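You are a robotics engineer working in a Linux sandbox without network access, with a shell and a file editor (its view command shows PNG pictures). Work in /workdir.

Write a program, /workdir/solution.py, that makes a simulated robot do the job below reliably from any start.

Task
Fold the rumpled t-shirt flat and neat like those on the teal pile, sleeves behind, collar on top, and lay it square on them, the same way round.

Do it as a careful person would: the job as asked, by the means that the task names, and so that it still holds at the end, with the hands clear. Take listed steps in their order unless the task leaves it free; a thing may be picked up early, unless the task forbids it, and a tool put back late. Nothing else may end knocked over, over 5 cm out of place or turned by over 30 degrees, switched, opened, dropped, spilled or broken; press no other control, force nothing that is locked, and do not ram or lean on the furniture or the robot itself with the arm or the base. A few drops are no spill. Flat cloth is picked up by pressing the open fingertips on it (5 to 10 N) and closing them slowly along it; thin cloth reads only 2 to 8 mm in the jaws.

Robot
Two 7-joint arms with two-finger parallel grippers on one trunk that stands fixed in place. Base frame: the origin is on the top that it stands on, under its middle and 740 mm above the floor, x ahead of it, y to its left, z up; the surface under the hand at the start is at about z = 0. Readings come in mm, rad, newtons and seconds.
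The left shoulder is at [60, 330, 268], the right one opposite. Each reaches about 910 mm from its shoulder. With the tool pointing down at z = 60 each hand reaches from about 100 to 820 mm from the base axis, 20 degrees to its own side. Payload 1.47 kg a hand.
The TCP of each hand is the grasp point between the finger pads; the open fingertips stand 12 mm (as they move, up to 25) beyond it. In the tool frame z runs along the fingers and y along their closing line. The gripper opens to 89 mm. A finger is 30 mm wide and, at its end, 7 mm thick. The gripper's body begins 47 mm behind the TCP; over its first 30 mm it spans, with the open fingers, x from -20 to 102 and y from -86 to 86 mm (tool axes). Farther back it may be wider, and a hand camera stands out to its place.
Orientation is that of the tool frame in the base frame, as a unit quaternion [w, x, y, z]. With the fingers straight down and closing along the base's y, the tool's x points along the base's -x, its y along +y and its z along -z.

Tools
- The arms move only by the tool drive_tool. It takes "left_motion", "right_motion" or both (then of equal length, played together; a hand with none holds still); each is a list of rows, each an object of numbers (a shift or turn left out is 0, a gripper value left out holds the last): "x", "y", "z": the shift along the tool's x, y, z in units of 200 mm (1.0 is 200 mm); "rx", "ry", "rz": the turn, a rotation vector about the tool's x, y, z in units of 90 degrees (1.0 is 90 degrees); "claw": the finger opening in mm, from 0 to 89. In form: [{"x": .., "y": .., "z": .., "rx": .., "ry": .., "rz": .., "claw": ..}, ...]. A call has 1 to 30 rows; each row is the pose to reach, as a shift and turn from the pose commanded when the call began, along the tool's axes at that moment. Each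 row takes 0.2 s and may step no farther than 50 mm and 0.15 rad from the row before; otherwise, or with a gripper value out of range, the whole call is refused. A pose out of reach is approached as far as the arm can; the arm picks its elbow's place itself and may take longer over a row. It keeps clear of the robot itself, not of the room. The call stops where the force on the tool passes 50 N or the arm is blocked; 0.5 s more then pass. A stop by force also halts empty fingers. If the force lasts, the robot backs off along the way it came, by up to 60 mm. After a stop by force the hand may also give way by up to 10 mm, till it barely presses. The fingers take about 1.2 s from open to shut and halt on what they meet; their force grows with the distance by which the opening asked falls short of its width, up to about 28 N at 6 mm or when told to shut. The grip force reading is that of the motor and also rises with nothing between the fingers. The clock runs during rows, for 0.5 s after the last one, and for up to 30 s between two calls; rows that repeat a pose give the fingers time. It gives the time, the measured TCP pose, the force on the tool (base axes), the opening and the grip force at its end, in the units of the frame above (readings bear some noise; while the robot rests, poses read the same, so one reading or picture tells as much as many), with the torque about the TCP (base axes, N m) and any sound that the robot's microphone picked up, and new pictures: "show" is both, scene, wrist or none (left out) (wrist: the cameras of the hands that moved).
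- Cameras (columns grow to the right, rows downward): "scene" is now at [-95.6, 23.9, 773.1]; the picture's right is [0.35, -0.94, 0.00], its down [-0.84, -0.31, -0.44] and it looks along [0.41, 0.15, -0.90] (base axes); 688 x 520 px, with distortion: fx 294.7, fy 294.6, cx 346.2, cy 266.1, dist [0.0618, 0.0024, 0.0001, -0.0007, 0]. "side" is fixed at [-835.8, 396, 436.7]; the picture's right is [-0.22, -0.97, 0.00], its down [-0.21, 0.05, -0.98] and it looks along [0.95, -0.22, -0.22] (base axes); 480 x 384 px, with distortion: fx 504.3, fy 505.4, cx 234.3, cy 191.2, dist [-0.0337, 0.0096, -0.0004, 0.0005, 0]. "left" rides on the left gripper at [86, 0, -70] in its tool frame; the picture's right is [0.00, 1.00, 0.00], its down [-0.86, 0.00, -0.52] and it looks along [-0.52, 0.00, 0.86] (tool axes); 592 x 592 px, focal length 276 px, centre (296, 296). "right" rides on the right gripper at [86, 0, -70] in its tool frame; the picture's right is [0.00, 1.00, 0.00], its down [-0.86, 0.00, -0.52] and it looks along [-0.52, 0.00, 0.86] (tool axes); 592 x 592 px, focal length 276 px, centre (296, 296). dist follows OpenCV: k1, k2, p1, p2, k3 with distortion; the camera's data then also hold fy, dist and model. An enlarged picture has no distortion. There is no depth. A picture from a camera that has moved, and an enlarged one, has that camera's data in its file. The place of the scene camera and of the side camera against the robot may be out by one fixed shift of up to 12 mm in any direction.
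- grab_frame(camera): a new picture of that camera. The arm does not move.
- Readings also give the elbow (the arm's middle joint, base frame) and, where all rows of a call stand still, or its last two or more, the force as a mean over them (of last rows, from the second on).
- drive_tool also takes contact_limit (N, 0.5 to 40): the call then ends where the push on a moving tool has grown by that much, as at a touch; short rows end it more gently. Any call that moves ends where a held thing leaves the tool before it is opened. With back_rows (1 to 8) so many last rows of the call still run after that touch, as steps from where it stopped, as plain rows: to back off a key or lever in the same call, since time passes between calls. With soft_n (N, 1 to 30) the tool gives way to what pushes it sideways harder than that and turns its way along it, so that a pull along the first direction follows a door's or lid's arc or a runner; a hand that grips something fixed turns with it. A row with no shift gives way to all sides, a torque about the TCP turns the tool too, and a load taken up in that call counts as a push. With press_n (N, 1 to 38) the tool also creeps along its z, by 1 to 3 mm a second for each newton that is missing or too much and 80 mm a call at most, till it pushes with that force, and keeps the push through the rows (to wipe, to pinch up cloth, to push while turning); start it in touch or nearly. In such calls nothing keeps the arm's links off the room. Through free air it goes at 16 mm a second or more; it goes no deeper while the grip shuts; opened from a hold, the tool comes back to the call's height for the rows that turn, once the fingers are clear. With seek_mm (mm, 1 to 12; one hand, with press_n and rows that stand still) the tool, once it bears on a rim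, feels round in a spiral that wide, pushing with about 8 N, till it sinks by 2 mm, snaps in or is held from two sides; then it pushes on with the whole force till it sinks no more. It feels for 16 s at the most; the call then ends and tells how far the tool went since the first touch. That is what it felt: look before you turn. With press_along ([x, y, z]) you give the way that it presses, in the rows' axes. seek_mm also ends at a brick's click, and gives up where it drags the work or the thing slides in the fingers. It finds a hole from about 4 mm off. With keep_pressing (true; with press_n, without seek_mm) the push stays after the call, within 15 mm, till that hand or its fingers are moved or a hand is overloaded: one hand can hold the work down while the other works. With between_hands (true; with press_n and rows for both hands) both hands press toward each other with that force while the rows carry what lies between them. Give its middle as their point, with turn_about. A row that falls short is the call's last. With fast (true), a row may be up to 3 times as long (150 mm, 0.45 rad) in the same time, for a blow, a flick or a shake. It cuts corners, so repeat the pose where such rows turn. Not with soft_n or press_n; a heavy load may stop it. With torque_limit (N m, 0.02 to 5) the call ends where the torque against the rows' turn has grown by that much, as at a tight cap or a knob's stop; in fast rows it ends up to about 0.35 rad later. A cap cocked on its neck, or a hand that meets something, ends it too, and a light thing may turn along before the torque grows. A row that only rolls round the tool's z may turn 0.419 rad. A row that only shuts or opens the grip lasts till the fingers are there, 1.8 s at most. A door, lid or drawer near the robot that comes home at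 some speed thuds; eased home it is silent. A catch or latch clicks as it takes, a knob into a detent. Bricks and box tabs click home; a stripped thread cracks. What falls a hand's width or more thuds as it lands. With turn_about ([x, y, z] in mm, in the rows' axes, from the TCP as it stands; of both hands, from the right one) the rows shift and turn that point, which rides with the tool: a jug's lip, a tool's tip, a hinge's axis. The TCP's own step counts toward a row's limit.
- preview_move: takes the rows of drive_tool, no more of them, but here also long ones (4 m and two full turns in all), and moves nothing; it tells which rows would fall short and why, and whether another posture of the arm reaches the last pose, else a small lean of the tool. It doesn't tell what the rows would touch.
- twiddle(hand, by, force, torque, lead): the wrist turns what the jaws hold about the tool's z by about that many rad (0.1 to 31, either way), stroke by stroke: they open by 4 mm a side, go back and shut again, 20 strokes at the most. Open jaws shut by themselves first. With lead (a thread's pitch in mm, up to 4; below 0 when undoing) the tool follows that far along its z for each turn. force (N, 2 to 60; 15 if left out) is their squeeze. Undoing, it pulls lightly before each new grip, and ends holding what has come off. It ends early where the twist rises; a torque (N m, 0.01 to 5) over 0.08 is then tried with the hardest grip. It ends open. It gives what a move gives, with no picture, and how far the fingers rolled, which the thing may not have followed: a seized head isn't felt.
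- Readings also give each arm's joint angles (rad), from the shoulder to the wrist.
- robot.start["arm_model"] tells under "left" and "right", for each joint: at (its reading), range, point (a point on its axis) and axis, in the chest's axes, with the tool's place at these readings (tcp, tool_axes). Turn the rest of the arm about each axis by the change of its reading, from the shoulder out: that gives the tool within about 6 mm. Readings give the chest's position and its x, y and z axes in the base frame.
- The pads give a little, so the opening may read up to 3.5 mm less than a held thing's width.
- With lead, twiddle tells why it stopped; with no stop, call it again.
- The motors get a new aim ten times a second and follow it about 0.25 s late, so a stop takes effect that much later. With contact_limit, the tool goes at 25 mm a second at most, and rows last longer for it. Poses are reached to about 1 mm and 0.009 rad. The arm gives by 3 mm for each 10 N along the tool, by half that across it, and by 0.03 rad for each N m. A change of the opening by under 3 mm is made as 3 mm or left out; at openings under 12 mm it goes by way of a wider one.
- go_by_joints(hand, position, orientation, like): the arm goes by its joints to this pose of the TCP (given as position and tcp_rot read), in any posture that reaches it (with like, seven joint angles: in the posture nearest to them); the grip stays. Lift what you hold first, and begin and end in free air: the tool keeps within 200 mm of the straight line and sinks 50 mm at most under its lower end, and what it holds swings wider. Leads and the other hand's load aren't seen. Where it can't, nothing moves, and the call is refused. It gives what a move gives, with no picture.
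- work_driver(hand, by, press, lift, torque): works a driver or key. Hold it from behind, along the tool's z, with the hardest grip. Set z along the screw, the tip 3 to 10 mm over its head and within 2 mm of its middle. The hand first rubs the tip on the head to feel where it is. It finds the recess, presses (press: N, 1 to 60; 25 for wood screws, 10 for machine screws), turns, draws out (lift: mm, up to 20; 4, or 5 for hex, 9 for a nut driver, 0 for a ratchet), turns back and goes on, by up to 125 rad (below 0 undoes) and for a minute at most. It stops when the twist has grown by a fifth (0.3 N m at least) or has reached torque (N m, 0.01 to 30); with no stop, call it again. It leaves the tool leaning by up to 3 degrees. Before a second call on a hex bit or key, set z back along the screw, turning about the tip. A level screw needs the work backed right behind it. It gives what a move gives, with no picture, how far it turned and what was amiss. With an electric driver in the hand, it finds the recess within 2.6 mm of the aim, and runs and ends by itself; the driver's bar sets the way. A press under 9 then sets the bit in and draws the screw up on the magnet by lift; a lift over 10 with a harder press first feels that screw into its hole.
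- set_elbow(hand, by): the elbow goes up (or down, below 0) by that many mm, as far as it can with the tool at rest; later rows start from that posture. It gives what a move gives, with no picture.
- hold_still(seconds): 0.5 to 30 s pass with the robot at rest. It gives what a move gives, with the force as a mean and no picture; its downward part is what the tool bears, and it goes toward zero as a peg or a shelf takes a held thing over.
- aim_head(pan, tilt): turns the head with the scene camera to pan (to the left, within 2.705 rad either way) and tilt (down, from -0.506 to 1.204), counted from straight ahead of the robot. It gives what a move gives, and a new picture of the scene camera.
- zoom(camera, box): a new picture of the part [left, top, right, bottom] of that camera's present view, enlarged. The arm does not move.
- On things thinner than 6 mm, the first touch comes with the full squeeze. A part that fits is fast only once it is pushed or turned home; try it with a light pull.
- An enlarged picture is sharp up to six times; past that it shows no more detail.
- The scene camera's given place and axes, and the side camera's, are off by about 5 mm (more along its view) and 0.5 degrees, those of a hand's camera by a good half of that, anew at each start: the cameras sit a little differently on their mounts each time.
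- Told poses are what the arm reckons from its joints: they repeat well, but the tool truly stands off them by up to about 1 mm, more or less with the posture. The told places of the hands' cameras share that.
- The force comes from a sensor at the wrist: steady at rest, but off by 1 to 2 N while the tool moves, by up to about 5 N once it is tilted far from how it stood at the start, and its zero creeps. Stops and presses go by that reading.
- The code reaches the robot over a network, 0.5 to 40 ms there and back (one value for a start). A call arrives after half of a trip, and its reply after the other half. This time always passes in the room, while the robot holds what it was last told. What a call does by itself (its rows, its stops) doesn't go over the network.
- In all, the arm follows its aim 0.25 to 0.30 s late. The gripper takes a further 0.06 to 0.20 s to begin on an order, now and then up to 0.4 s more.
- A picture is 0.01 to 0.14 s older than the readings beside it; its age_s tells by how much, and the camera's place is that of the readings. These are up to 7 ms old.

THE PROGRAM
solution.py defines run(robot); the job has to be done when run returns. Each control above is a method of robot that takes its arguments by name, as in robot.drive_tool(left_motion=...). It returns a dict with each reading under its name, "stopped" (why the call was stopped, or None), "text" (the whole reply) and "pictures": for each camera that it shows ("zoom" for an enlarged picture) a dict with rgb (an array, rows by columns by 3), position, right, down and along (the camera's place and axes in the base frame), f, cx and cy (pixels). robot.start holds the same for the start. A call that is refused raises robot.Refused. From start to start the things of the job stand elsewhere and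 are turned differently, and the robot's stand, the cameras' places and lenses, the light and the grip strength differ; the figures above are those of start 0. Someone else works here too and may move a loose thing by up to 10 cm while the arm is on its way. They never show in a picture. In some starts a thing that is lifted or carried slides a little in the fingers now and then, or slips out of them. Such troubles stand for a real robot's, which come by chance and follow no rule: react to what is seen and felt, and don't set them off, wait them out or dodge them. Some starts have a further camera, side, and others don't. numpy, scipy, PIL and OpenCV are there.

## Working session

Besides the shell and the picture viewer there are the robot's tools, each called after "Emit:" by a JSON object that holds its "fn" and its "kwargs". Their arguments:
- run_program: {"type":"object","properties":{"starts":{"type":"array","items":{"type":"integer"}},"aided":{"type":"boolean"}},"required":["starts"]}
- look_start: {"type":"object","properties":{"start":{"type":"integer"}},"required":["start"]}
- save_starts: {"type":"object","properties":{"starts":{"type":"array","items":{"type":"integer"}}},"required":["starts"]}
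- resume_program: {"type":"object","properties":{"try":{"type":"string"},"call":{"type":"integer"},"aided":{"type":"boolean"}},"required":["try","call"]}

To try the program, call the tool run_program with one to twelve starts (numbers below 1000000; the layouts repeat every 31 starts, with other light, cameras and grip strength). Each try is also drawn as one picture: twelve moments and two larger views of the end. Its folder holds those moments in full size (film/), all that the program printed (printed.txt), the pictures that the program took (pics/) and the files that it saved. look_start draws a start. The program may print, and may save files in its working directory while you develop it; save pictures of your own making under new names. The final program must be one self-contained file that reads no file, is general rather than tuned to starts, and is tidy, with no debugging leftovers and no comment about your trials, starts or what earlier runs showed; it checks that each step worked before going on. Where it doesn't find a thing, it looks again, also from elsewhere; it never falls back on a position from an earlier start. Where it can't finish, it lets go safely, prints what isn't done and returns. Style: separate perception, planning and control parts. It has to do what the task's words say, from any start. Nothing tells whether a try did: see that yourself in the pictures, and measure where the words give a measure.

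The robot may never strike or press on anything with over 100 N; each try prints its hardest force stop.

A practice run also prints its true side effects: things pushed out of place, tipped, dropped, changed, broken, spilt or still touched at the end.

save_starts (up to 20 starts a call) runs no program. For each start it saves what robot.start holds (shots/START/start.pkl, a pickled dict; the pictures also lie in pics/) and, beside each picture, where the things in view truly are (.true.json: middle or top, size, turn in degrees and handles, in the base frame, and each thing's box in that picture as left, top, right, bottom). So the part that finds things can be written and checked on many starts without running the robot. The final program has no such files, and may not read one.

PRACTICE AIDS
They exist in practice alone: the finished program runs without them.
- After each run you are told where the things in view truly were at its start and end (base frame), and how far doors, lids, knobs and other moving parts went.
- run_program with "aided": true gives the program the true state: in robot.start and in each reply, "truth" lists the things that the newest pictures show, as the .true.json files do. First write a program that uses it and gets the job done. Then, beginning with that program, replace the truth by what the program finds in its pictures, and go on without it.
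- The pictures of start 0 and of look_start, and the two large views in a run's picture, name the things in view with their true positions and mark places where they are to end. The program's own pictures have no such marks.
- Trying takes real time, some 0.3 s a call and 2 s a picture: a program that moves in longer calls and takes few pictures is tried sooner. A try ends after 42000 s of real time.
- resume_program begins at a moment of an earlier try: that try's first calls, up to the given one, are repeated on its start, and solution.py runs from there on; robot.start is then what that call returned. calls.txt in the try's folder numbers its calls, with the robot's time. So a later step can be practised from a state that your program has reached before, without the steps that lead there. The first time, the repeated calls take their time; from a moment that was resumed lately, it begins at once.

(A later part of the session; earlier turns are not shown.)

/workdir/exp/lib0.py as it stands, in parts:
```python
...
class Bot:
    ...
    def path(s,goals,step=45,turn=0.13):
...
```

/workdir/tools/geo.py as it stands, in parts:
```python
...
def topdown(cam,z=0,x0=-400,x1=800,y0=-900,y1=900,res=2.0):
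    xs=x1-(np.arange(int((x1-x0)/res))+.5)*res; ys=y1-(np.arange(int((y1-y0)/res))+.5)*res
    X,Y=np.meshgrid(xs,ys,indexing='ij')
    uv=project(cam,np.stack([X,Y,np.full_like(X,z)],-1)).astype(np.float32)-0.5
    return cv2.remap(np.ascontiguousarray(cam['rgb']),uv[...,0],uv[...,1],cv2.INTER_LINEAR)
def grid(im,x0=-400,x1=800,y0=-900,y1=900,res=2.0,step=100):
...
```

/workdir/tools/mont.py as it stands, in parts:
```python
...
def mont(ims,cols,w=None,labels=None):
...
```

View /workdir/view/a.png

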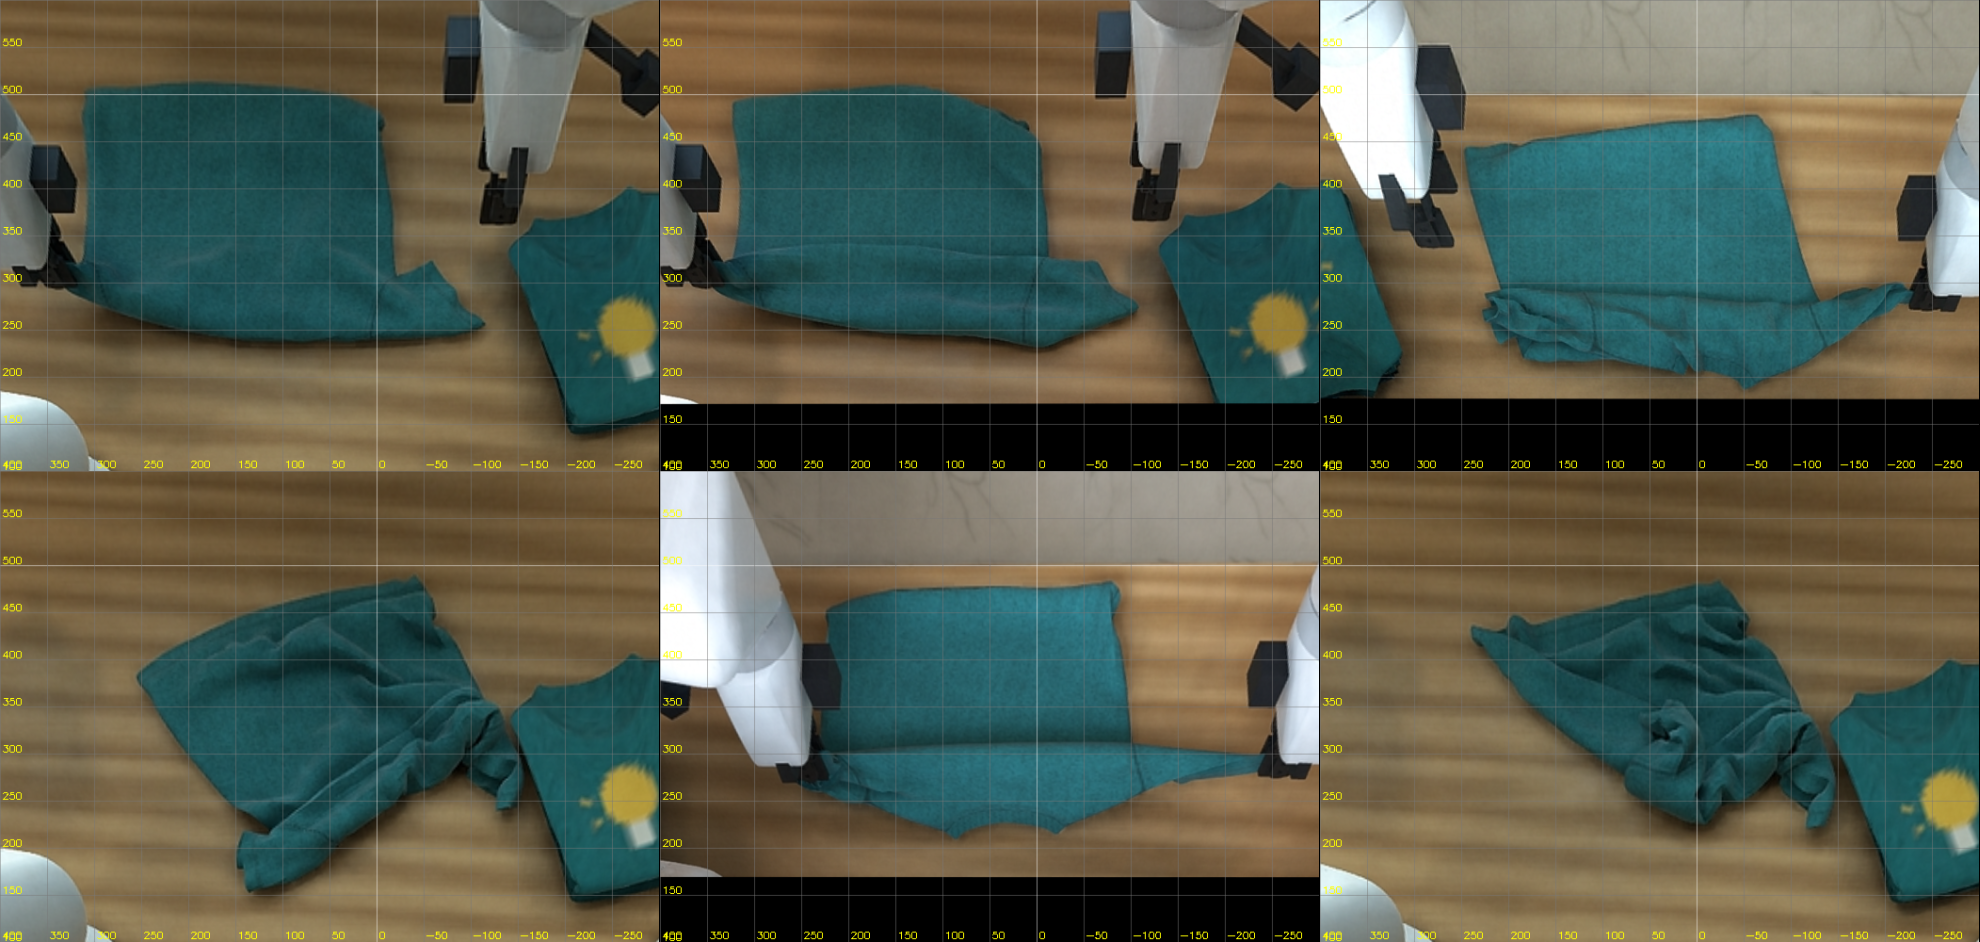

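View /workdir/view/b.png

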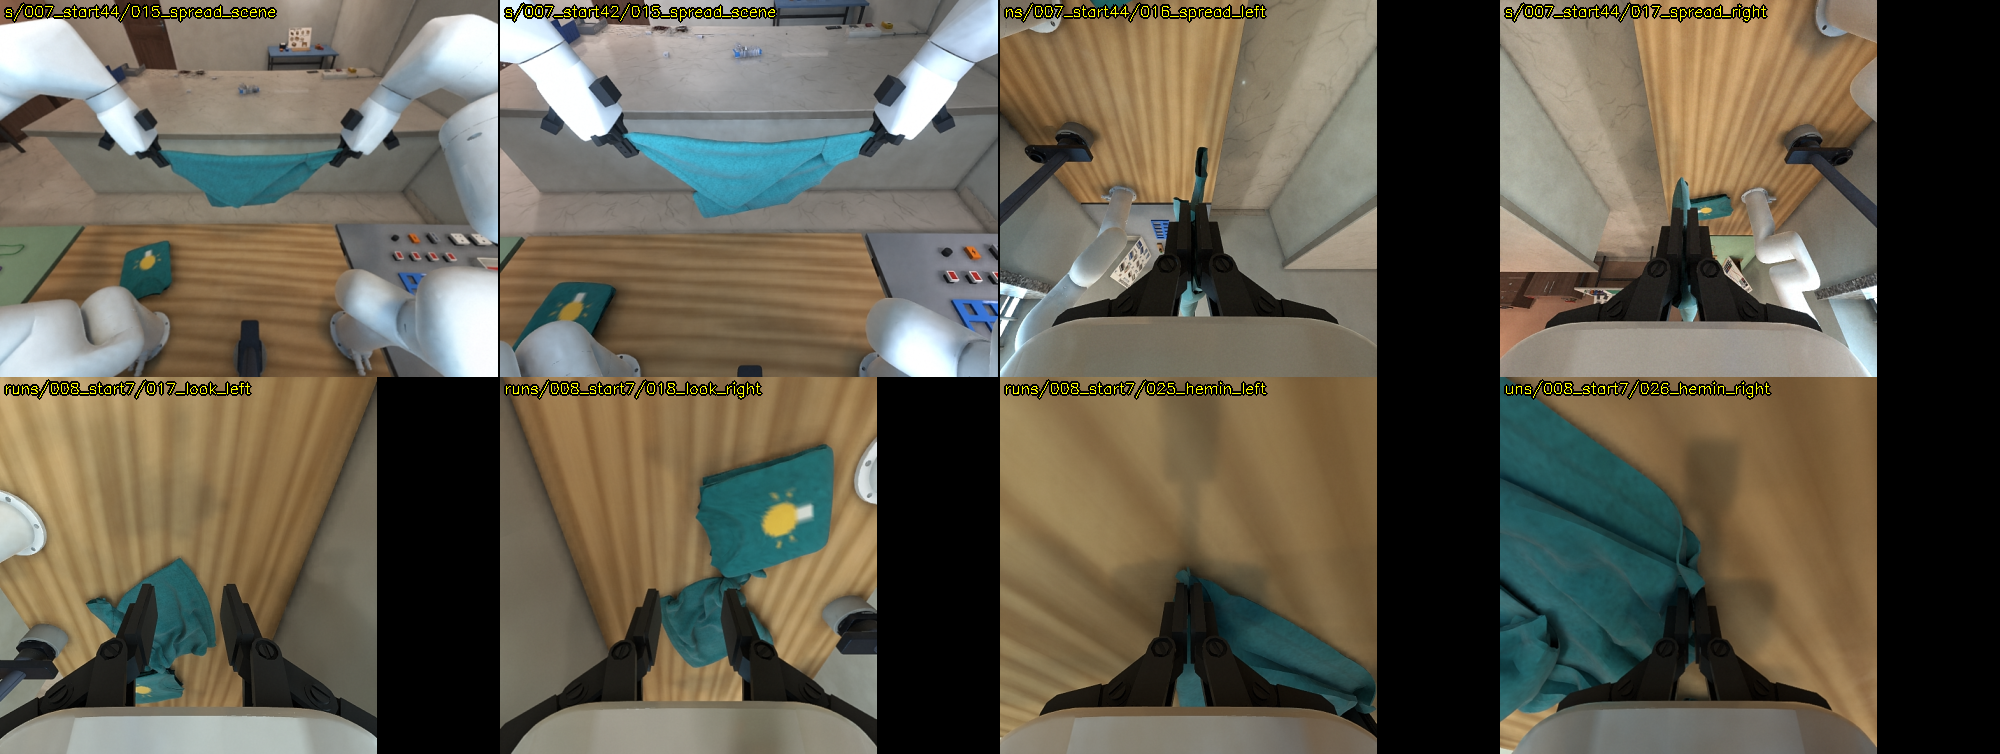

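```bash
mkdir -p /workdir/sim && cd /workdir/sim && cat > jit.py <<'E'
"""Tiny Python-subset -> x86-64 (AVX, 4-lane float) compiler for the local practice simulator."""
import ast, inspect, struct, mmap, ctypes, textwrap, collections
import numpy as np
RAX,RCX,RDX,RBX,RSP,RBP,RSI,RDI=range(8)
class Comp:
    def __init__(s,fn):
        s.f=ast.parse(textwrap.dedent(inspect.getsource(fn))).body[0]; s.b=bytearray(); s.lab={}; s.fix=[]; s.nl=0
        s.args=[(a.arg,a.annotation.value) for a in s.f.args.args]; s.ty=dict(s.args); s.consts={}; s.loops=[]
        for n,t in s.args:
            if t=='f': s.ty[n]='v'
        s.use=collections.Counter(); s.scan(s.f.body,1)
        s.loc={}; s.sp=0; ir=[3,5,6,8,9,10,11,12,13,14,15,7]; vr=list(range(5,16))
        for n,_ in s.use.most_common()+[(n,0) for n,_ in s.args]:
            if n in s.loc or n not in s.ty: continue
            pool=vr if s.ty[n]=='v' else ir
            s.loc[n]=('r',pool.pop(0)) if pool else s.slot()
        for r in (3,5,12,13,14,15): s.b+=(b'\x41' if r>7 else b'')+bytes([0x50+(r&7)])
        s.b+=b'\x48\x81\xec'+struct.pack('<i',8192); s.op(0x8b,RDX,('r',RDI))
        for k,(n,t) in enumerate(s.args):
            if t=='f': s.vex(0x18,0,0,('m',RDX,None,8*k),2,1); s.vst(s.loc[n],0)
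            else: s.op(0x8b,RAX,('m',RDX,None,8*k)); s.op(0x89,RAX,s.loc[n])
        s.end=s.L(); s.block(s.f.body); s.put(s.end)
        s.b+=b'\x48\x81\xc4'+struct.pack('<i',8192)
        for r in (15,14,13,12,5,3): s.b+=(b'\x41' if r>7 else b'')+bytes([0x58+(r&7)])
        s.b+=b'\xc3'
        while len(s.b)%16: s.b+=b'\x90'
        for v,l in s.consts.items(): s.put(l); s.b+=v
        for pos,l,extra in s.fix: s.b[pos:pos+4]=struct.pack('<i',s.lab[l]-pos-4-extra)
    def slot(s): s.sp+=16; return ('m',RSP,None,s.sp-16)
    def scan(s,body,w):
        for st in body:
            if isinstance(st,ast.For): s.ty[st.target.id]='i'; s.use[st.target.id]+=w*16
            if isinstance(st,ast.Assign) and isinstance(st.targets[0],ast.Name): s.ty.setdefault(st.targets[0].id,s.t(st.value))
            if isinstance(st,(ast.For,ast.While)): s.scan(st.body,w*8)
            elif isinstance(st,ast.If): s.scan([ast.Expr(st.test)],w); s.scan(st.body,w*.7); s.scan(st.orelse,w*.5)
            else:
                for n in ast.walk(st):
                    if isinstance(n,ast.Name): s.use[n.id]+=w
    def t(s,e):
        if isinstance(e,ast.Constant): return 'i' if isinstance(e.value,int) else 'v'
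        if isinstance(e,ast.Name): return s.ty[e.id]
        if isinstance(e,ast.BinOp): return s.t(e.left)
        if isinstance(e,ast.UnaryOp): return s.t(e.operand)
        if isinstance(e,ast.Subscript): return 'i' if s.ty[e.value.id]=='I' else 'v'
        if isinstance(e,ast.Call): return 'i' if e.func.id=='int' else 'v'
        raise TypeError(ast.dump(e))
    def L(s): s.nl+=1; return s.nl
    def put(s,l): s.lab[l]=len(s.b)
    def jmp(s,l,cc=None): s.b+=(b'\xe9' if cc is None else bytes([15,0x80+cc])); s.fix.append((len(s.b),l,0)); s.b+=b'\0'*4
    def xb(s,rm):
        if rm[0]=='r': return 0,rm[1]>>3
        if rm[0]=='c': return 0,0
        return (rm[2][0]>>3 if rm[2] else 0),rm[1]>>3
    def modrm(s,r,rm,extra=0):
        r&=7
        if rm[0]=='r': s.b.append(0xc0|r<<3|rm[1]&7)
        elif rm[0]=='c': s.b.append(r<<3|5); s.fix.append((len(s.b),rm[1],extra)); s.b+=b'\0'*4
        else:
            ix,sc=rm[2] if rm[2] else (4,0); s.b+=bytes([0x84|r<<3,sc<<6|(ix&7)<<3|rm[1]&7])+struct.pack('<i',rm[3])
    def op(s,o,r,rm,w=1):
        x,b=s.xb(rm); s.b.append(0x40|w<<3|(r>>3)<<2|x<<1|b); s.b+=bytes([o] if isinstance(o,int) else o); s.modrm(r,rm)
    def vex(s,o,r,v,rm,mm=1,pp=0,w=0,imm=None):
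        x,b=s.xb(rm); s.b+=bytes([0xc4,(~(r>>3)&1)<<7|(~x&1)<<6|(~b&1)<<5|mm,w<<7|(~v&15)<<3|pp,o]); s.modrm(r,rm,imm is not None)
        if imm is not None: s.b.append(imm)
    def vst(s,rm,r):
        if rm[0]=='r': s.vex(0x28,rm[1],0,('r',r))
        else: s.vex(0x11,r,0,rm)
    def const(s,raw):
        if raw not in s.consts: s.consts[raw]=s.L()
        return ('c',s.consts[raw])
    def iv(s,e):
        if isinstance(e,ast.UnaryOp): s.iv(e.operand); s.op(0xf7,3,('r',RAX))
        elif isinstance(e,ast.Constant): s.op(0xc7,0,('r',RAX)); s.b+=struct.pack('<i',e.value)
        elif isinstance(e,ast.Name): s.op(0x8b,RAX,s.loc[e.id])
        elif isinstance(e,ast.Subscript): s.op(0x63,RAX,s.addr(e))
        elif isinstance(e,ast.Call): s.vex(0x2c,RAX,0,('r',s.vr(e.args[0],0)),1,2,1)
        else:
            rm=s.ipair(e.left,e.right); s.op({ast.Add:3,ast.Sub:0x2b,ast.Mult:[15,0xaf],ast.BitAnd:0x23,ast.BitXor:0x33}[type(e.op)],RAX,rm)
    def ipair(s,a,b):
        assert s.t(a)==s.t(b)=='i',ast.unparse(a)+ast.unparse(b)
        if isinstance(b,ast.Name): rm=s.loc[b.id]
        elif isinstance(b,ast.Constant): rm=s.const(struct.pack('<qq',b.value,0))
        else: s.iv(b); rm=s.slot(); s.op(0x89,RAX,rm)
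        s.iv(a); return rm
    def addr(s,e):
        k=s.ty[e.value.id]; base=s.loc[e.value.id]; ix=e.slice; off=0; sz=16 if k=='V' else 4
        if isinstance(ix,ast.BinOp) and isinstance(ix.op,ast.Add) and isinstance(ix.right,ast.Constant): off=ix.right.value*sz; ix=ix.left
        if isinstance(ix,ast.Constant): off+=ix.value*sz; idx=None
        elif k!='V' and isinstance(ix,ast.Name) and s.loc[ix.id][0]=='r': idx=(s.loc[ix.id][1],2)
        else:
            s.iv(ix); idx=(RAX,2)
            if k=='V': s.op(3,RAX,('r',RAX)); idx=(RAX,3)
        if base[0]!='r': s.op(0x8b,RCX,base); base=('r',RCX)
        return ('m',base[1],idx,off)
    def vrm(s,e,d):
        assert d<5 and s.t(e)=='v',ast.unparse(e)
        if isinstance(e,ast.Name): return s.loc[e.id]
        if isinstance(e,ast.Constant): return s.const(struct.pack('<4f',*[e.value]*4))
        if isinstance(e,ast.Subscript):
            if s.ty[e.value.id]=='V': return s.addr(e)
            s.vex(0x18,d,0,s.addr(e),2,1)
        elif isinstance(e,ast.UnaryOp): s.vex(0x57,d,s.vr(e.operand,d),s.const(b'\0\0\0\x80'*4))
        elif isinstance(e,ast.BinOp):
            a=s.vr(e.left,d); s.vex({ast.Add:0x58,ast.Sub:0x5c,ast.Mult:0x59,ast.Div:0x5e}[type(e.op)],d,a,s.vrm(e.right,d+(a==d)))
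        else:
            n=e.func.id; A=e.args
            if n in('min','max'): a=s.vr(A[0],d); s.vex(0x5d if n=='min' else 0x5f,d,a,s.vrm(A[1],d+(a==d)))
            elif n=='dot':
                a=s.vr(A[0],d); s.vex(0x59,d,a,s.vrm(A[1],d+(a==d)))
                for m in (0x4e,0xb1): s.vex(4,d+1,0,('r',d),3,1,imm=m); s.vex(0x58,d,d,('r',d+1))
            elif n in('sqrt','rsqrt'): s.vex(0x51 if n=='sqrt' else 0x52,d,0,s.vrm(A[0],d))
            elif n=='abs': s.vex(0x54,d,s.vr(A[0],d),s.const(b'\xff\xff\xff\x7f'*4))
            elif n=='lane': s.vex(4,d,0,s.vrm(A[0],d),3,1,imm=A[1].value*0x55)
            elif n=='vec': return s.const(struct.pack('<4f',*[ast.literal_eval(a) for a in A],0))
            else: raise NameError(n)
        return ('r',d)
    def vr(s,e,d):
        rm=s.vrm(e,d)
        if rm[0]=='r': return rm[1]
        s.vex(0x10,d,0,rm); return d
    def unless(s,e,l):
        if isinstance(e,ast.BoolOp):
            assert isinstance(e.op,ast.And)
            for v in e.values: s.unless(v,l)
            return
        a,b,o=e.left,e.comparators[0],type(e.ops[0])
        if s.t(a)=='i': s.op(0x3b,RAX,s.ipair(a,b)); s.jmp(l,{ast.Lt:13,ast.LtE:15,ast.Gt:14,ast.GtE:12,ast.Eq:5,ast.NotEq:4}[o])
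        else: r=s.vr(a,0); s.vex(0x2e,r,0,s.vrm(b,1)); s.jmp(l,{ast.Lt:3,ast.LtE:7,ast.Gt:6,ast.GtE:2}[o])
    def assign(s,t,e):
        if s.t(e)=='i':
            s.iv(e)
            if isinstance(t,ast.Name): assert s.ty[t.id]=='i',t.id; s.op(0x89,RAX,s.loc[t.id])
            else: s.op(0x8b,RDX,('r',RAX)); s.op(0x89,RDX,s.addr(t),0)
        else:
            r=s.vr(e,0)
            if isinstance(t,ast.Name): assert s.ty[t.id]=='v',t.id; s.vst(s.loc[t.id],r)
            elif s.ty[t.value.id]=='V': s.vst(s.addr(t),r)
            else: s.vex(0x11,r,0,s.addr(t),1,2)
    def block(s,body):
        for st in body:
            if isinstance(st,ast.Assign): s.assign(st.targets[0],st.value)
            elif isinstance(st,ast.AugAssign): s.assign(st.target,ast.BinOp(st.target,st.op,st.value))
            elif isinstance(st,ast.If):
                a,b=s.L(),s.L(); s.unless(st.test,a); s.block(st.body)
                if st.orelse: s.jmp(b)
                s.put(a); s.block(st.orelse); s.put(b)
            elif isinstance(st,(ast.For,ast.While)):
                a,c,b=s.L(),s.L(),s.L(); s.loops.append((c,b))
                if isinstance(st,ast.For):
                    A=st.iter.args; A=[ast.Constant(0),A[0]] if len(A)==1 else A
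                    s.assign(st.target,A[0]); test=ast.Compare(st.target,[ast.Lt()],[A[1]])
                else: test=st.test
                s.put(a); s.unless(test,b); s.block(st.body); s.put(c)
                if isinstance(st,ast.For): s.assign(st.target,ast.BinOp(st.target,ast.Add(),A[2] if len(A)>2 else ast.Constant(1)))
                s.jmp(a); s.put(b); s.loops.pop()
            elif isinstance(st,ast.Continue): s.jmp(s.loops[-1][0])
            elif isinstance(st,ast.Break): s.jmp(s.loops[-1][1])
            elif isinstance(st,ast.Return): s.iv(st.value); s.jmp(s.end)
            else: raise SyntaxError(ast.dump(st))
def jit(fn):
    c=Comp(fn); m=mmap.mmap(-1,len(c.b),prot=7); m.write(bytes(c.b))
    f=ctypes.CFUNCTYPE(ctypes.c_int64,ctypes.c_char_p)(ctypes.addressof(ctypes.c_char.from_buffer(m)))
    pack=struct.Struct('<'+''.join('f4x' if t=='f' else 'q' for _,t in c.args)).pack; kinds=[t for _,t in c.args]
    def call(*a): return f(pack(*[x.ctypes.data if k in 'VIF' else x for x,k in zip(a,kinds)]))
    call.m=m; return call
E
cat > cloth.py <<'E'
import numpy as np, cv2
from jit import jit
@jit
def step(X:'V',P:'V',W:'F',U:'V',n:'i',E:'I',ne:'i',D:'I',nd:'i',B:'I',KB:'F',nb:'i',C:'I',nc:'i',K:'F',G:'V',BX:'V',nbx:'i',ns:'i'):
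    for it in range(ns):
        g=G[0]
        k=K[0]
        for i in range(n):
            a=X[i]
            w=W[i]
            X[i]=a+((a-P[i])*k+g)*w+U[i]*(1.0-w)
            P[i]=a
        k=K[1]
        for m in range(0,nb,3):
            i=B[m]
            j=B[m+1]
            l=B[m+2]
            a=X[i]
            b=X[j]
            c=X[l]
            d=P[i]+P[l]-P[j]-P[j]
            d=d*KB[m]+(a+c-b-b-d)*k
            X[i]=a-d*W[i]
            X[l]=c-d*W[l]
            X[j]=b+(d+d)*W[j]
        r=K[3]
        for m in range(0,nd,2):
            i=D[m]
            j=D[m+1]
            a=X[i]
            b=X[j]
            d=b-a
            d=d*(max(1.0-r*rsqrt(dot(d,d)+0.001),0.0)*K[4])
            X[i]=a+d*W[i]
            X[j]=b-d*W[j]
        r=K[2]
        for m in range(0,ne,2):
            i=E[m]
            j=E[m+1]
            a=X[i]
            b=X[j]
            d=b-a
            d=d*(0.5-0.5*r*rsqrt(dot(d,d)+0.001))
            X[i]=a+d*W[i]
            X[j]=b-d*W[j]
        r=K[5]
        k=r*r
        for m in range(0,nc,2):
            i=C[m]
            j=C[m+1]
            a=X[i]
            b=X[j]
            d=b-a
            w=dot(d,d)
            if w<k:
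                c=rsqrt(w+0.001)
                d=d*c
                w=min(r-w*c,K[9])*0.5
                c=b-P[j]-a+P[i]
                g=dot(c,d)
                c=c-d*g
                c=d*max(w*0.5-g*0.25,0.0)-c*min(0.5,K[6]*0.5*w*rsqrt(dot(c,c)+1e-12))
                X[i]=a-c*W[i]
                X[j]=b+c*W[j]
        for m in range(0,nbx,8):
            BX[m]=BX[m]+BX[m+5]
            for i in range(n):
                a=X[i]
                d=a-BX[m]
                if dot(d,d)<lane(BX[m+6],0):
                    b=dot(d,BX[m+1])*vec(1,0,0)+dot(d,BX[m+2])*vec(0,1,0)+dot(d,BX[m+3])*vec(0,0,1)
                    c=max(min(b,BX[m+4]),-BX[m+4])
                    c=b-c
                    w=dot(c,c)
                    r=lane(BX[m+6],2)
                    if w<r*r:
                        if w<0.000001:
                            g=BX[m+4]-abs(b)
                            k=min(min(lane(g,0),lane(g,1)),lane(g,2))
                            c=b*max(k-g+0.001,0.0)*vec(1,1,1)+vec(0,0,0.000001)
                            w=r+k
                        else:
                            w=r-sqrt(w)
                        w=min(w,0.5)
                        c=c*rsqrt(dot(c,c))
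                        d=lane(c,0)*BX[m+1]+lane(c,1)*BX[m+2]+lane(c,2)*BX[m+3]
                        c=a-P[i]-BX[m+5]
                        c=c-d*dot(c,d)
                        X[i]=a+(d*w-c*min(1.0,lane(BX[m+6],1)*w*rsqrt(dot(c,c)+1e-12)))*W[i]
        r=K[7]
        for i in range(n):
            a=X[i]
            w=r-lane(a,2)
            if w>0.0 and w<12.0 and lane(a,0)<K[10]:
                k=K[10]-lane(a,0)
                if k<w:
                    X[i]=a+k*vec(1,0,0)*W[i]
                else:
                    c=(a-P[i])*vec(1,1,0)
                    X[i]=a+(w*vec(0,0,1)-c*min(1.0,K[8]*w*rsqrt(dot(c,c)+1e-12)))*W[i]
    return 0
@jit
def pairs(X:'V',R:'V',n:'i',H:'I',N:'I',C:'I',cap:'i',rad:'f',skip:'f'):
    for i in range(16384):
        H[i]=-1
    nc=0
    s=1.0/rad
    for i in range(n):
        a=X[i]
        q=a*s+1000.0
        cx=int(q)
        cy=int(lane(q,1))
        cz=int(lane(q,2))
        for dz in range(-1,2):
            for dy in range(-1,2):
                for dx in range(-1,2):
                    j=H[(cx+dx+(cy+dy)*61+(cz+dz)*3733)&16383]
                    while j>=0:
                        d=X[j]-a
                        if dot(d,d)<rad*rad:
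                            d=R[j]-R[i]
                            if dot(d,d)>skip and nc<cap:
                                C[nc]=i
                                C[nc+1]=j
                                nc+=2
                        j=N[j]
        j=(cx+cy*61+cz*3733)&16383
        N[i]=H[j]
        H[j]=i
    return nc
HALF=[(0,0),(161,0),(163,247),(206,230),(263,297),(146,380),(56,412),(30,400),(0,397)]
class Cloth:
    def __init__(s,lg=12.0,h=8.0,dt=0.0005,mu=0.5,mu_self=0.3,half=HALF,air=3.0):
        s.h=h; s.dt=dt; poly=np.array(half+[(-x,y) for x,y in half[-2:0:-1]],np.float32); s.poly=poly
        idx={}
        for j in range(int(470/h)):
            for i in range(-int(300/h),int(300/h)+1):
                if cv2.pointPolygonTest(poly,(i*h,j*h+1.),True)>=-0.5: idx[i,j]=len(idx)
        Q=[(idx[i,j],idx[i+1,j],idx[i+1,j+1],idx[i,j+1]) for i,j in idx if all(k in idx for k in((i+1,j),(i+1,j+1),(i,j+1)))]
        s.n=n=len(idx); s.R=np.zeros((n,4),np.float32); s.R[:,:2]=np.array(list(idx))*h+[0,1]; s.idx=idx
        s.tri=np.array([t for q in Q for t in((q[0],q[1],q[2]),(q[0],q[2],q[3]))])
        def lines(d,k,mod):
            L=[((i if d[0] else j)%mod,[idx[i+m*d[0],j+m*d[1]] for m in range(k)]) for i,j in idx if all((i+m*d[0],j+m*d[1]) in idx for m in range(k))]
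            return [l for _,l in sorted(L,key=lambda t:t[0])]
        s.E=np.array(lines((1,0),2,2)+lines((0,1),2,2),np.int32).ravel(); s.D=np.array(lines((1,1),2,2)+lines((1,-1),2,2),np.int32).ravel()
        b1=lines((1,0),3,3)+lines((0,1),3,3); b2=lines((1,1),3,3)+lines((1,-1),3,3)
        k=9810*lg**3/h**4*dt*dt
        s.B=np.array(b1+b2,np.int32).ravel(); s.KB=np.repeat([k*2/3]*len(b1)+[k/6]*len(b2),3).astype(np.float32)
        s.rad=2.0; s.dia=0.80*h
        s.K=np.array([1-air*dt,0.01,h,h*2**.5,0.3,s.dia,mu_self,s.rad,mu,0.15,1e4],np.float32)
        s.G=np.array([[0,0,-9810*dt*dt,0]],np.float32)
        s.X=s.R.copy(); s.X[:,2]=s.rad; s.P=s.X.copy(); s.U=np.zeros_like(s.X); s.W=np.ones(n,np.float32)
        s.H=np.zeros(16384,np.int32); s.N=np.zeros(n,np.int32); s.C=np.zeros(200000,np.int32); s.BX=np.zeros((64,4),np.float32); s.nb=0; s.Xb=None
    def run(s,ns):
        if s.Xb is None or np.abs(s.X-s.Xb).max()>1.6:
            s.nc=pairs(s.X,s.R,s.n,s.H,s.N,s.C,len(s.C)-2,s.dia+4.0,(1.5*s.h)**2); s.Xb=s.X.copy()
        step(s.X,s.P,s.W,s.U,s.n,s.E,len(s.E),s.D,len(s.D),s.B,s.KB,len(s.B),s.C,s.nc,s.K,s.G,s.BX,s.nb*8,ns)
    def at(s,a,l): return int(np.argmin(np.hypot(s.R[:,0]-a,s.R[:,1]-l)))
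if __name__=='__main__':
    import time
    c=Cloth(); print(c.n); c.X[:,2]+=0; i=c.at(-160,0); c.W[i]=0; c.U[i]=[0,0,250*c.dt,0]
    t=time.time()
    for k in range(250): c.run(20)
    print(time.time()-t,c.nc,c.X[:,2].min(),c.X[i],np.isnan(c.X).any())
    c.W[i]=1
    t=time.time()
    for k in range(250): c.run(20)
    print(time.time()-t,c.nc,c.X[:,2].max(),np.abs(c.X-c.P).max()/c.dt,np.ptp(c.X,axis=0))
E
python cloth.py
```

```text
2294
0.7964184284210205 3042 100.24804 [-160.    1.  627.    0.] False
0.9906322956085205 13232 84.5563 64.388275 [156.77159 167.14555  82.5563    0.     ]
```

```bash
cd /workdir; cat > /tmp/a.py <<'E'
import pickle,glob,numpy as np
for i in range(31):
    s=pickle.load(open(f'shots/{i}/start.pkl','rb')); p=s['pictures']['scene']
    if i==0: print(s.keys(),p.keys())
    print(i,s['head pan, tilt'],np.round(p['position']),round(p['f']),s['left_position'],s['right_position'],s['chest position'])
for f in ['008_start7/003_hang_scene','008_start7/015_look_scene','007_start44/015_spread_scene','007_start42/015_spread_scene']:
    p,l=pickle.load(open(f'runs/{f}.pkl','rb')); print(l['head pan, tilt'],p['position'],p['along'])
E
python /tmp/a.py; ls shots/0 shots/0/pics; cat shots/0/pics/*scene.true.json | head -c 1500
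```

```text
dict_keys(['stopped', 'text', 't', 'left_position', 'left_tcp_rot', 'left_contact_force', 'left_torque', 'left_opening', 'left_finger_force', 'left_joint angles', 'left_elbow', 'right_position', 'right_tcp_rot', 'right_contact_force', 'right_torque', 'right_opening', 'right_finger_force', 'right_joint angles', 'right_elbow', 'chest position', 'chest axes', 'head pan, tilt', 'pictures', 'arm_model']) dict_keys(['position', 'right', 'down', 'along', 'f', 'cx', 'cy', 'fy', 'dist', 'model', 'age_s', 'rgb'])
0 [0.356, 1.117] [-96.  24. 773.] 295 [345.6, 368.7, 343.6] [500.0, 4.2, 336.2] [0.1, -0.0, 268.0]
1 [-0.122, 1.223] [-101.   -7.  766.] 276 [375.4, 111.2, 304.4] [437.7, -229.1, 328.8] [-0.1, -0.1, 268.0]
2 [-0.059, 1.087] [-89.  -4. 775.] 285 [426.4, 345.9, 305.0] [380.3, -93.9, 363.2] [-0.2, 0.0, 268.0]
3 [0.009, 1.058] [-86.   1. 777.] 297 [391.0, -25.1, 363.7] [387.5, -446.7, 346.3] [0.1, 0.2, 268.0]
4 [-0.052, 1.145] [-94.  -4. 771.] 272 [366.1, 138.3, 343.0] [360.8, -152.7, 334.2] [0.1, 0.1, 268.0]
5 [-0.325, 1.073] [-91. -23. 776.] 352 [461.9, -29.2, 337.6] [412.5, -490.5, 258.0] [0.1, -0.0, 268.0]
6 [-0.353, 1.058] [-91. -25. 777.] 281 [319.0, -30.4, 365.0] [398.3, -502.8, 291.8] [-0.1, -0.1, 267.9]
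7 [0.148, 1.182] [-98.   9. 769.] 259 [433.1, 483.1, 351.9] [390.4, 31.5, 329.0] [0.0, 0.0, 268.1]
8 [-0.396, 0.998] [-88. -30. 782.] 264 [461.8, -29.9, 273.6] [403.3, -458.5, 275.3] [0.0, -0.1, 268.0]
9 [-0.627, 1.009] [-97. -45. 781.] 263 [384.7, -73.3, 306.8] [386.1, -510.6, 313.0] [-0.1, -0.1, 268.0]
10 [-0.478, 1.044] [-94. -34. 778.] 298 [459.2, -55.2, 233.9] [414.9, -488.3, 285.3] [0.2, -0.2, 268.1]
11 [0.129, 0.993] [-82.  10. 782.] 259 [342.8, 478.2, 365.1] [386.6, 59.3, 292.5] [0.2, -0.1, 267.9]
12 [-0.871, 1.045] [-112.  -57.  778.] 324 [385.2, -74.5, 305.2] [376.1, -479.5, 356.8] [-0.1, -0.1, 268.0]
13 [0.243, 1.117] [-93.  16. 773.] 351 [334.2, 416.4, 352.2] [462.1, 30.9, 294.9] [0.0, 0.1, 268.0]
14 [-0.436, 1.058] [-93. -31. 777.] 275 [454.5, -88.9, 288.3] [384.2, -455.1, 352.5] [-0.2, 0.1, 268.0]
15 [-0.508, 1.031] [-94. -37. 779.] 292 [462.4, -14.8, 325.2] [370.6, -427.0, 328.2] [0.0, -0.2, 268.2]
16 [-0.091, 1.045] [-86.  -7. 778.] 262 [462.1, -26.4, 292.8] [378.0, -533.3, 290.4] [0.1, 0.0, 268.0]
17 [-0.283, 1.115] [-94. -19. 773.] 331 [462.8, -12.5, 339.4] [439.7, -466.1, 295.0] [-0.1, 0.0, 267.9]
18 [-0.646, 1.049] [-101.  -45.  778.] 300 [461.4, -34.2, 234.7] [325.6, -400.6, 360.0] [0.1, -0.1, 268.1]
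19 [-0.119, 1.023] [-84.  -9. 780.] 281 [433.3, 163.9, 299.5] [437.7, -150.8, 256.1] [-0.1, -0.0, 267.8]
20 [0.216, 1.244] [-104.   12.  765.] 256 [421.4, 460.7, 362.0] [390.1, 33.0, 324.0] [0.2, -0.3, 268.0]
21 [-0.164, 1.108] [-91. -11. 774.] 249 [386.7, -60.9, 290.2] [292.7, -421.8, 304.3] [-0.0, -0.1, 268.1]
22 [-0.206, 1.183] [-98. -13. 769.] 280 [462.9, 12.8, 282.4] [426.6, -478.2, 300.2] [0.2, -0.0, 267.9]
23 [-0.953, 1.091] [-119.  -58.  775.] 275 [384.1, -75.6, 338.4] [398.5, -437.8, 325.5] [0.1, 0.1, 268.1]
24 [-0.527, 1.052] [-96. -37. 778.] 284 [319.9, -25.3, 365.3] [398.3, -501.8, 296.1] [-0.0, -0.3, 267.9]
25 [-0.281, 1.035] [-88. -21. 779.] 333 [462.5, -0.0, 282.3] [440.6, -464.9, 264.0] [0.0, -0.1, 268.1]
26 [0.449, 1.009] [-90.  34. 781.] 277 [423.0, 481.0, 257.5] [388.6, 49.0, 342.8] [0.1, -0.0, 267.9]
27 [-0.443, 1.005] [-90. -33. 781.] 300 [386.1, -64.4, 335.7] [439.4, -484.9, 297.8] [0.2, 0.2, 268.0]
28 [0.173, 1.019] [-85.  13. 780.] 269 [380.1, 94.2, 300.9] [408.0, -218.7, 295.9] [0.1, -0.1, 268.2]
29 [-0.532, 1.086] [-98. -36. 775.] 266 [318.2, -36.4, 364.4] [330.8, -408.8, 363.4] [-0.1, -0.0, 267.9]
30 [0.471, 1.066] [-95.  33. 777.] 282 [349.2, 438.0, 331.4] [461.1, 41.9, 262.3] [-0.0, -0.1, 268.0]
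[-0.002, 0.902] [-7.500e+01 -1.000e-01  7.896e+02] [ 0.6197 -0.0008 -0.7848]
[-0.002, 1.1] [-8.990e+01 -1.000e-01  7.742e+02] [ 4.536e-01 -6.000e-04 -8.912e-01]
[0.0, 0.799] [-6.850e+01 -1.000e-01  7.988e+02] [ 6.973e-01 -2.000e-04 -7.168e-01]
[-0.002, 0.801] [-6.860e+01 -1.000e-01  7.987e+02] [ 0.6962 -0.0011 -0.7178]
shots/0:
pics
start.pkl

shots/0/pics:
000_left.json
000_left.png
000_left.true.json
000_right.json
000_right.png
000_right.true.json
000_scene.json
000_scene.png
000_scene.true.json
000_side.json
000_side.png
000_side.true.json
{"time_s": 0.0, "things": [{"name": "teal t-shirt", "centre": [209.0, 155.0, 26.0], "corners": [[305.0, 60.0, 7.0], [246.0, 263.0, 8.0], [98.0, 194.0, 5.0], [144.0, 78.0, 31.0]], "top_z": 73.0, "own_corners": [[226.0, 147.0, 1.0], [194.0, 206.0, 1.0], [173.0, 243.0, 5.0], [273.0, 79.0, 1.0]], "lies_open": 0.24, "neck": [212.0, 270.0, 1.0], "box": [287, 250, 382, 314]}, {"name": "folded teal t-shirt", "centre": [239.0, -53.0, 31.0], "size": [189.0, 229.0, 21.0], "yaw": -84.0, "tilt": 0, "foot_top_z": [21.0, 42.0], "box": [376, 251, 452, 336]}, {"name": "folded teal t-shirt", "centre": [241.0, -58.0, 10.0], "size": [189.0, 229.0, 21.0], "yaw": -87.0, "tilt": 0, "foot_top_z": [-2.0, 22.0], "box": [376, 274, 452, 341]}]}
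```

```bash
cd /workdir; cat > /tmp/td.py <<'E'
import sys,pickle; sys.path.insert(0,'/workdir/tools')
from geo import *; from mont import mont
ims=[]
for i in range(31):
    p=pickle.load(open(f'shots/{i}/start.pkl','rb'))['pictures']['scene']
    k=dict(x0=-100,x1=700,y0=-850,y1=850,res=3.4)
    ims.append(grid(topdown(p,0,**k),step=200,**k)[...,::-1])
cv2.imwrite('view/a.png',mont(ims,4,500,[str(i) for i in range(31)]))
E
python /tmp/td.py
```

```text
(no output)
```

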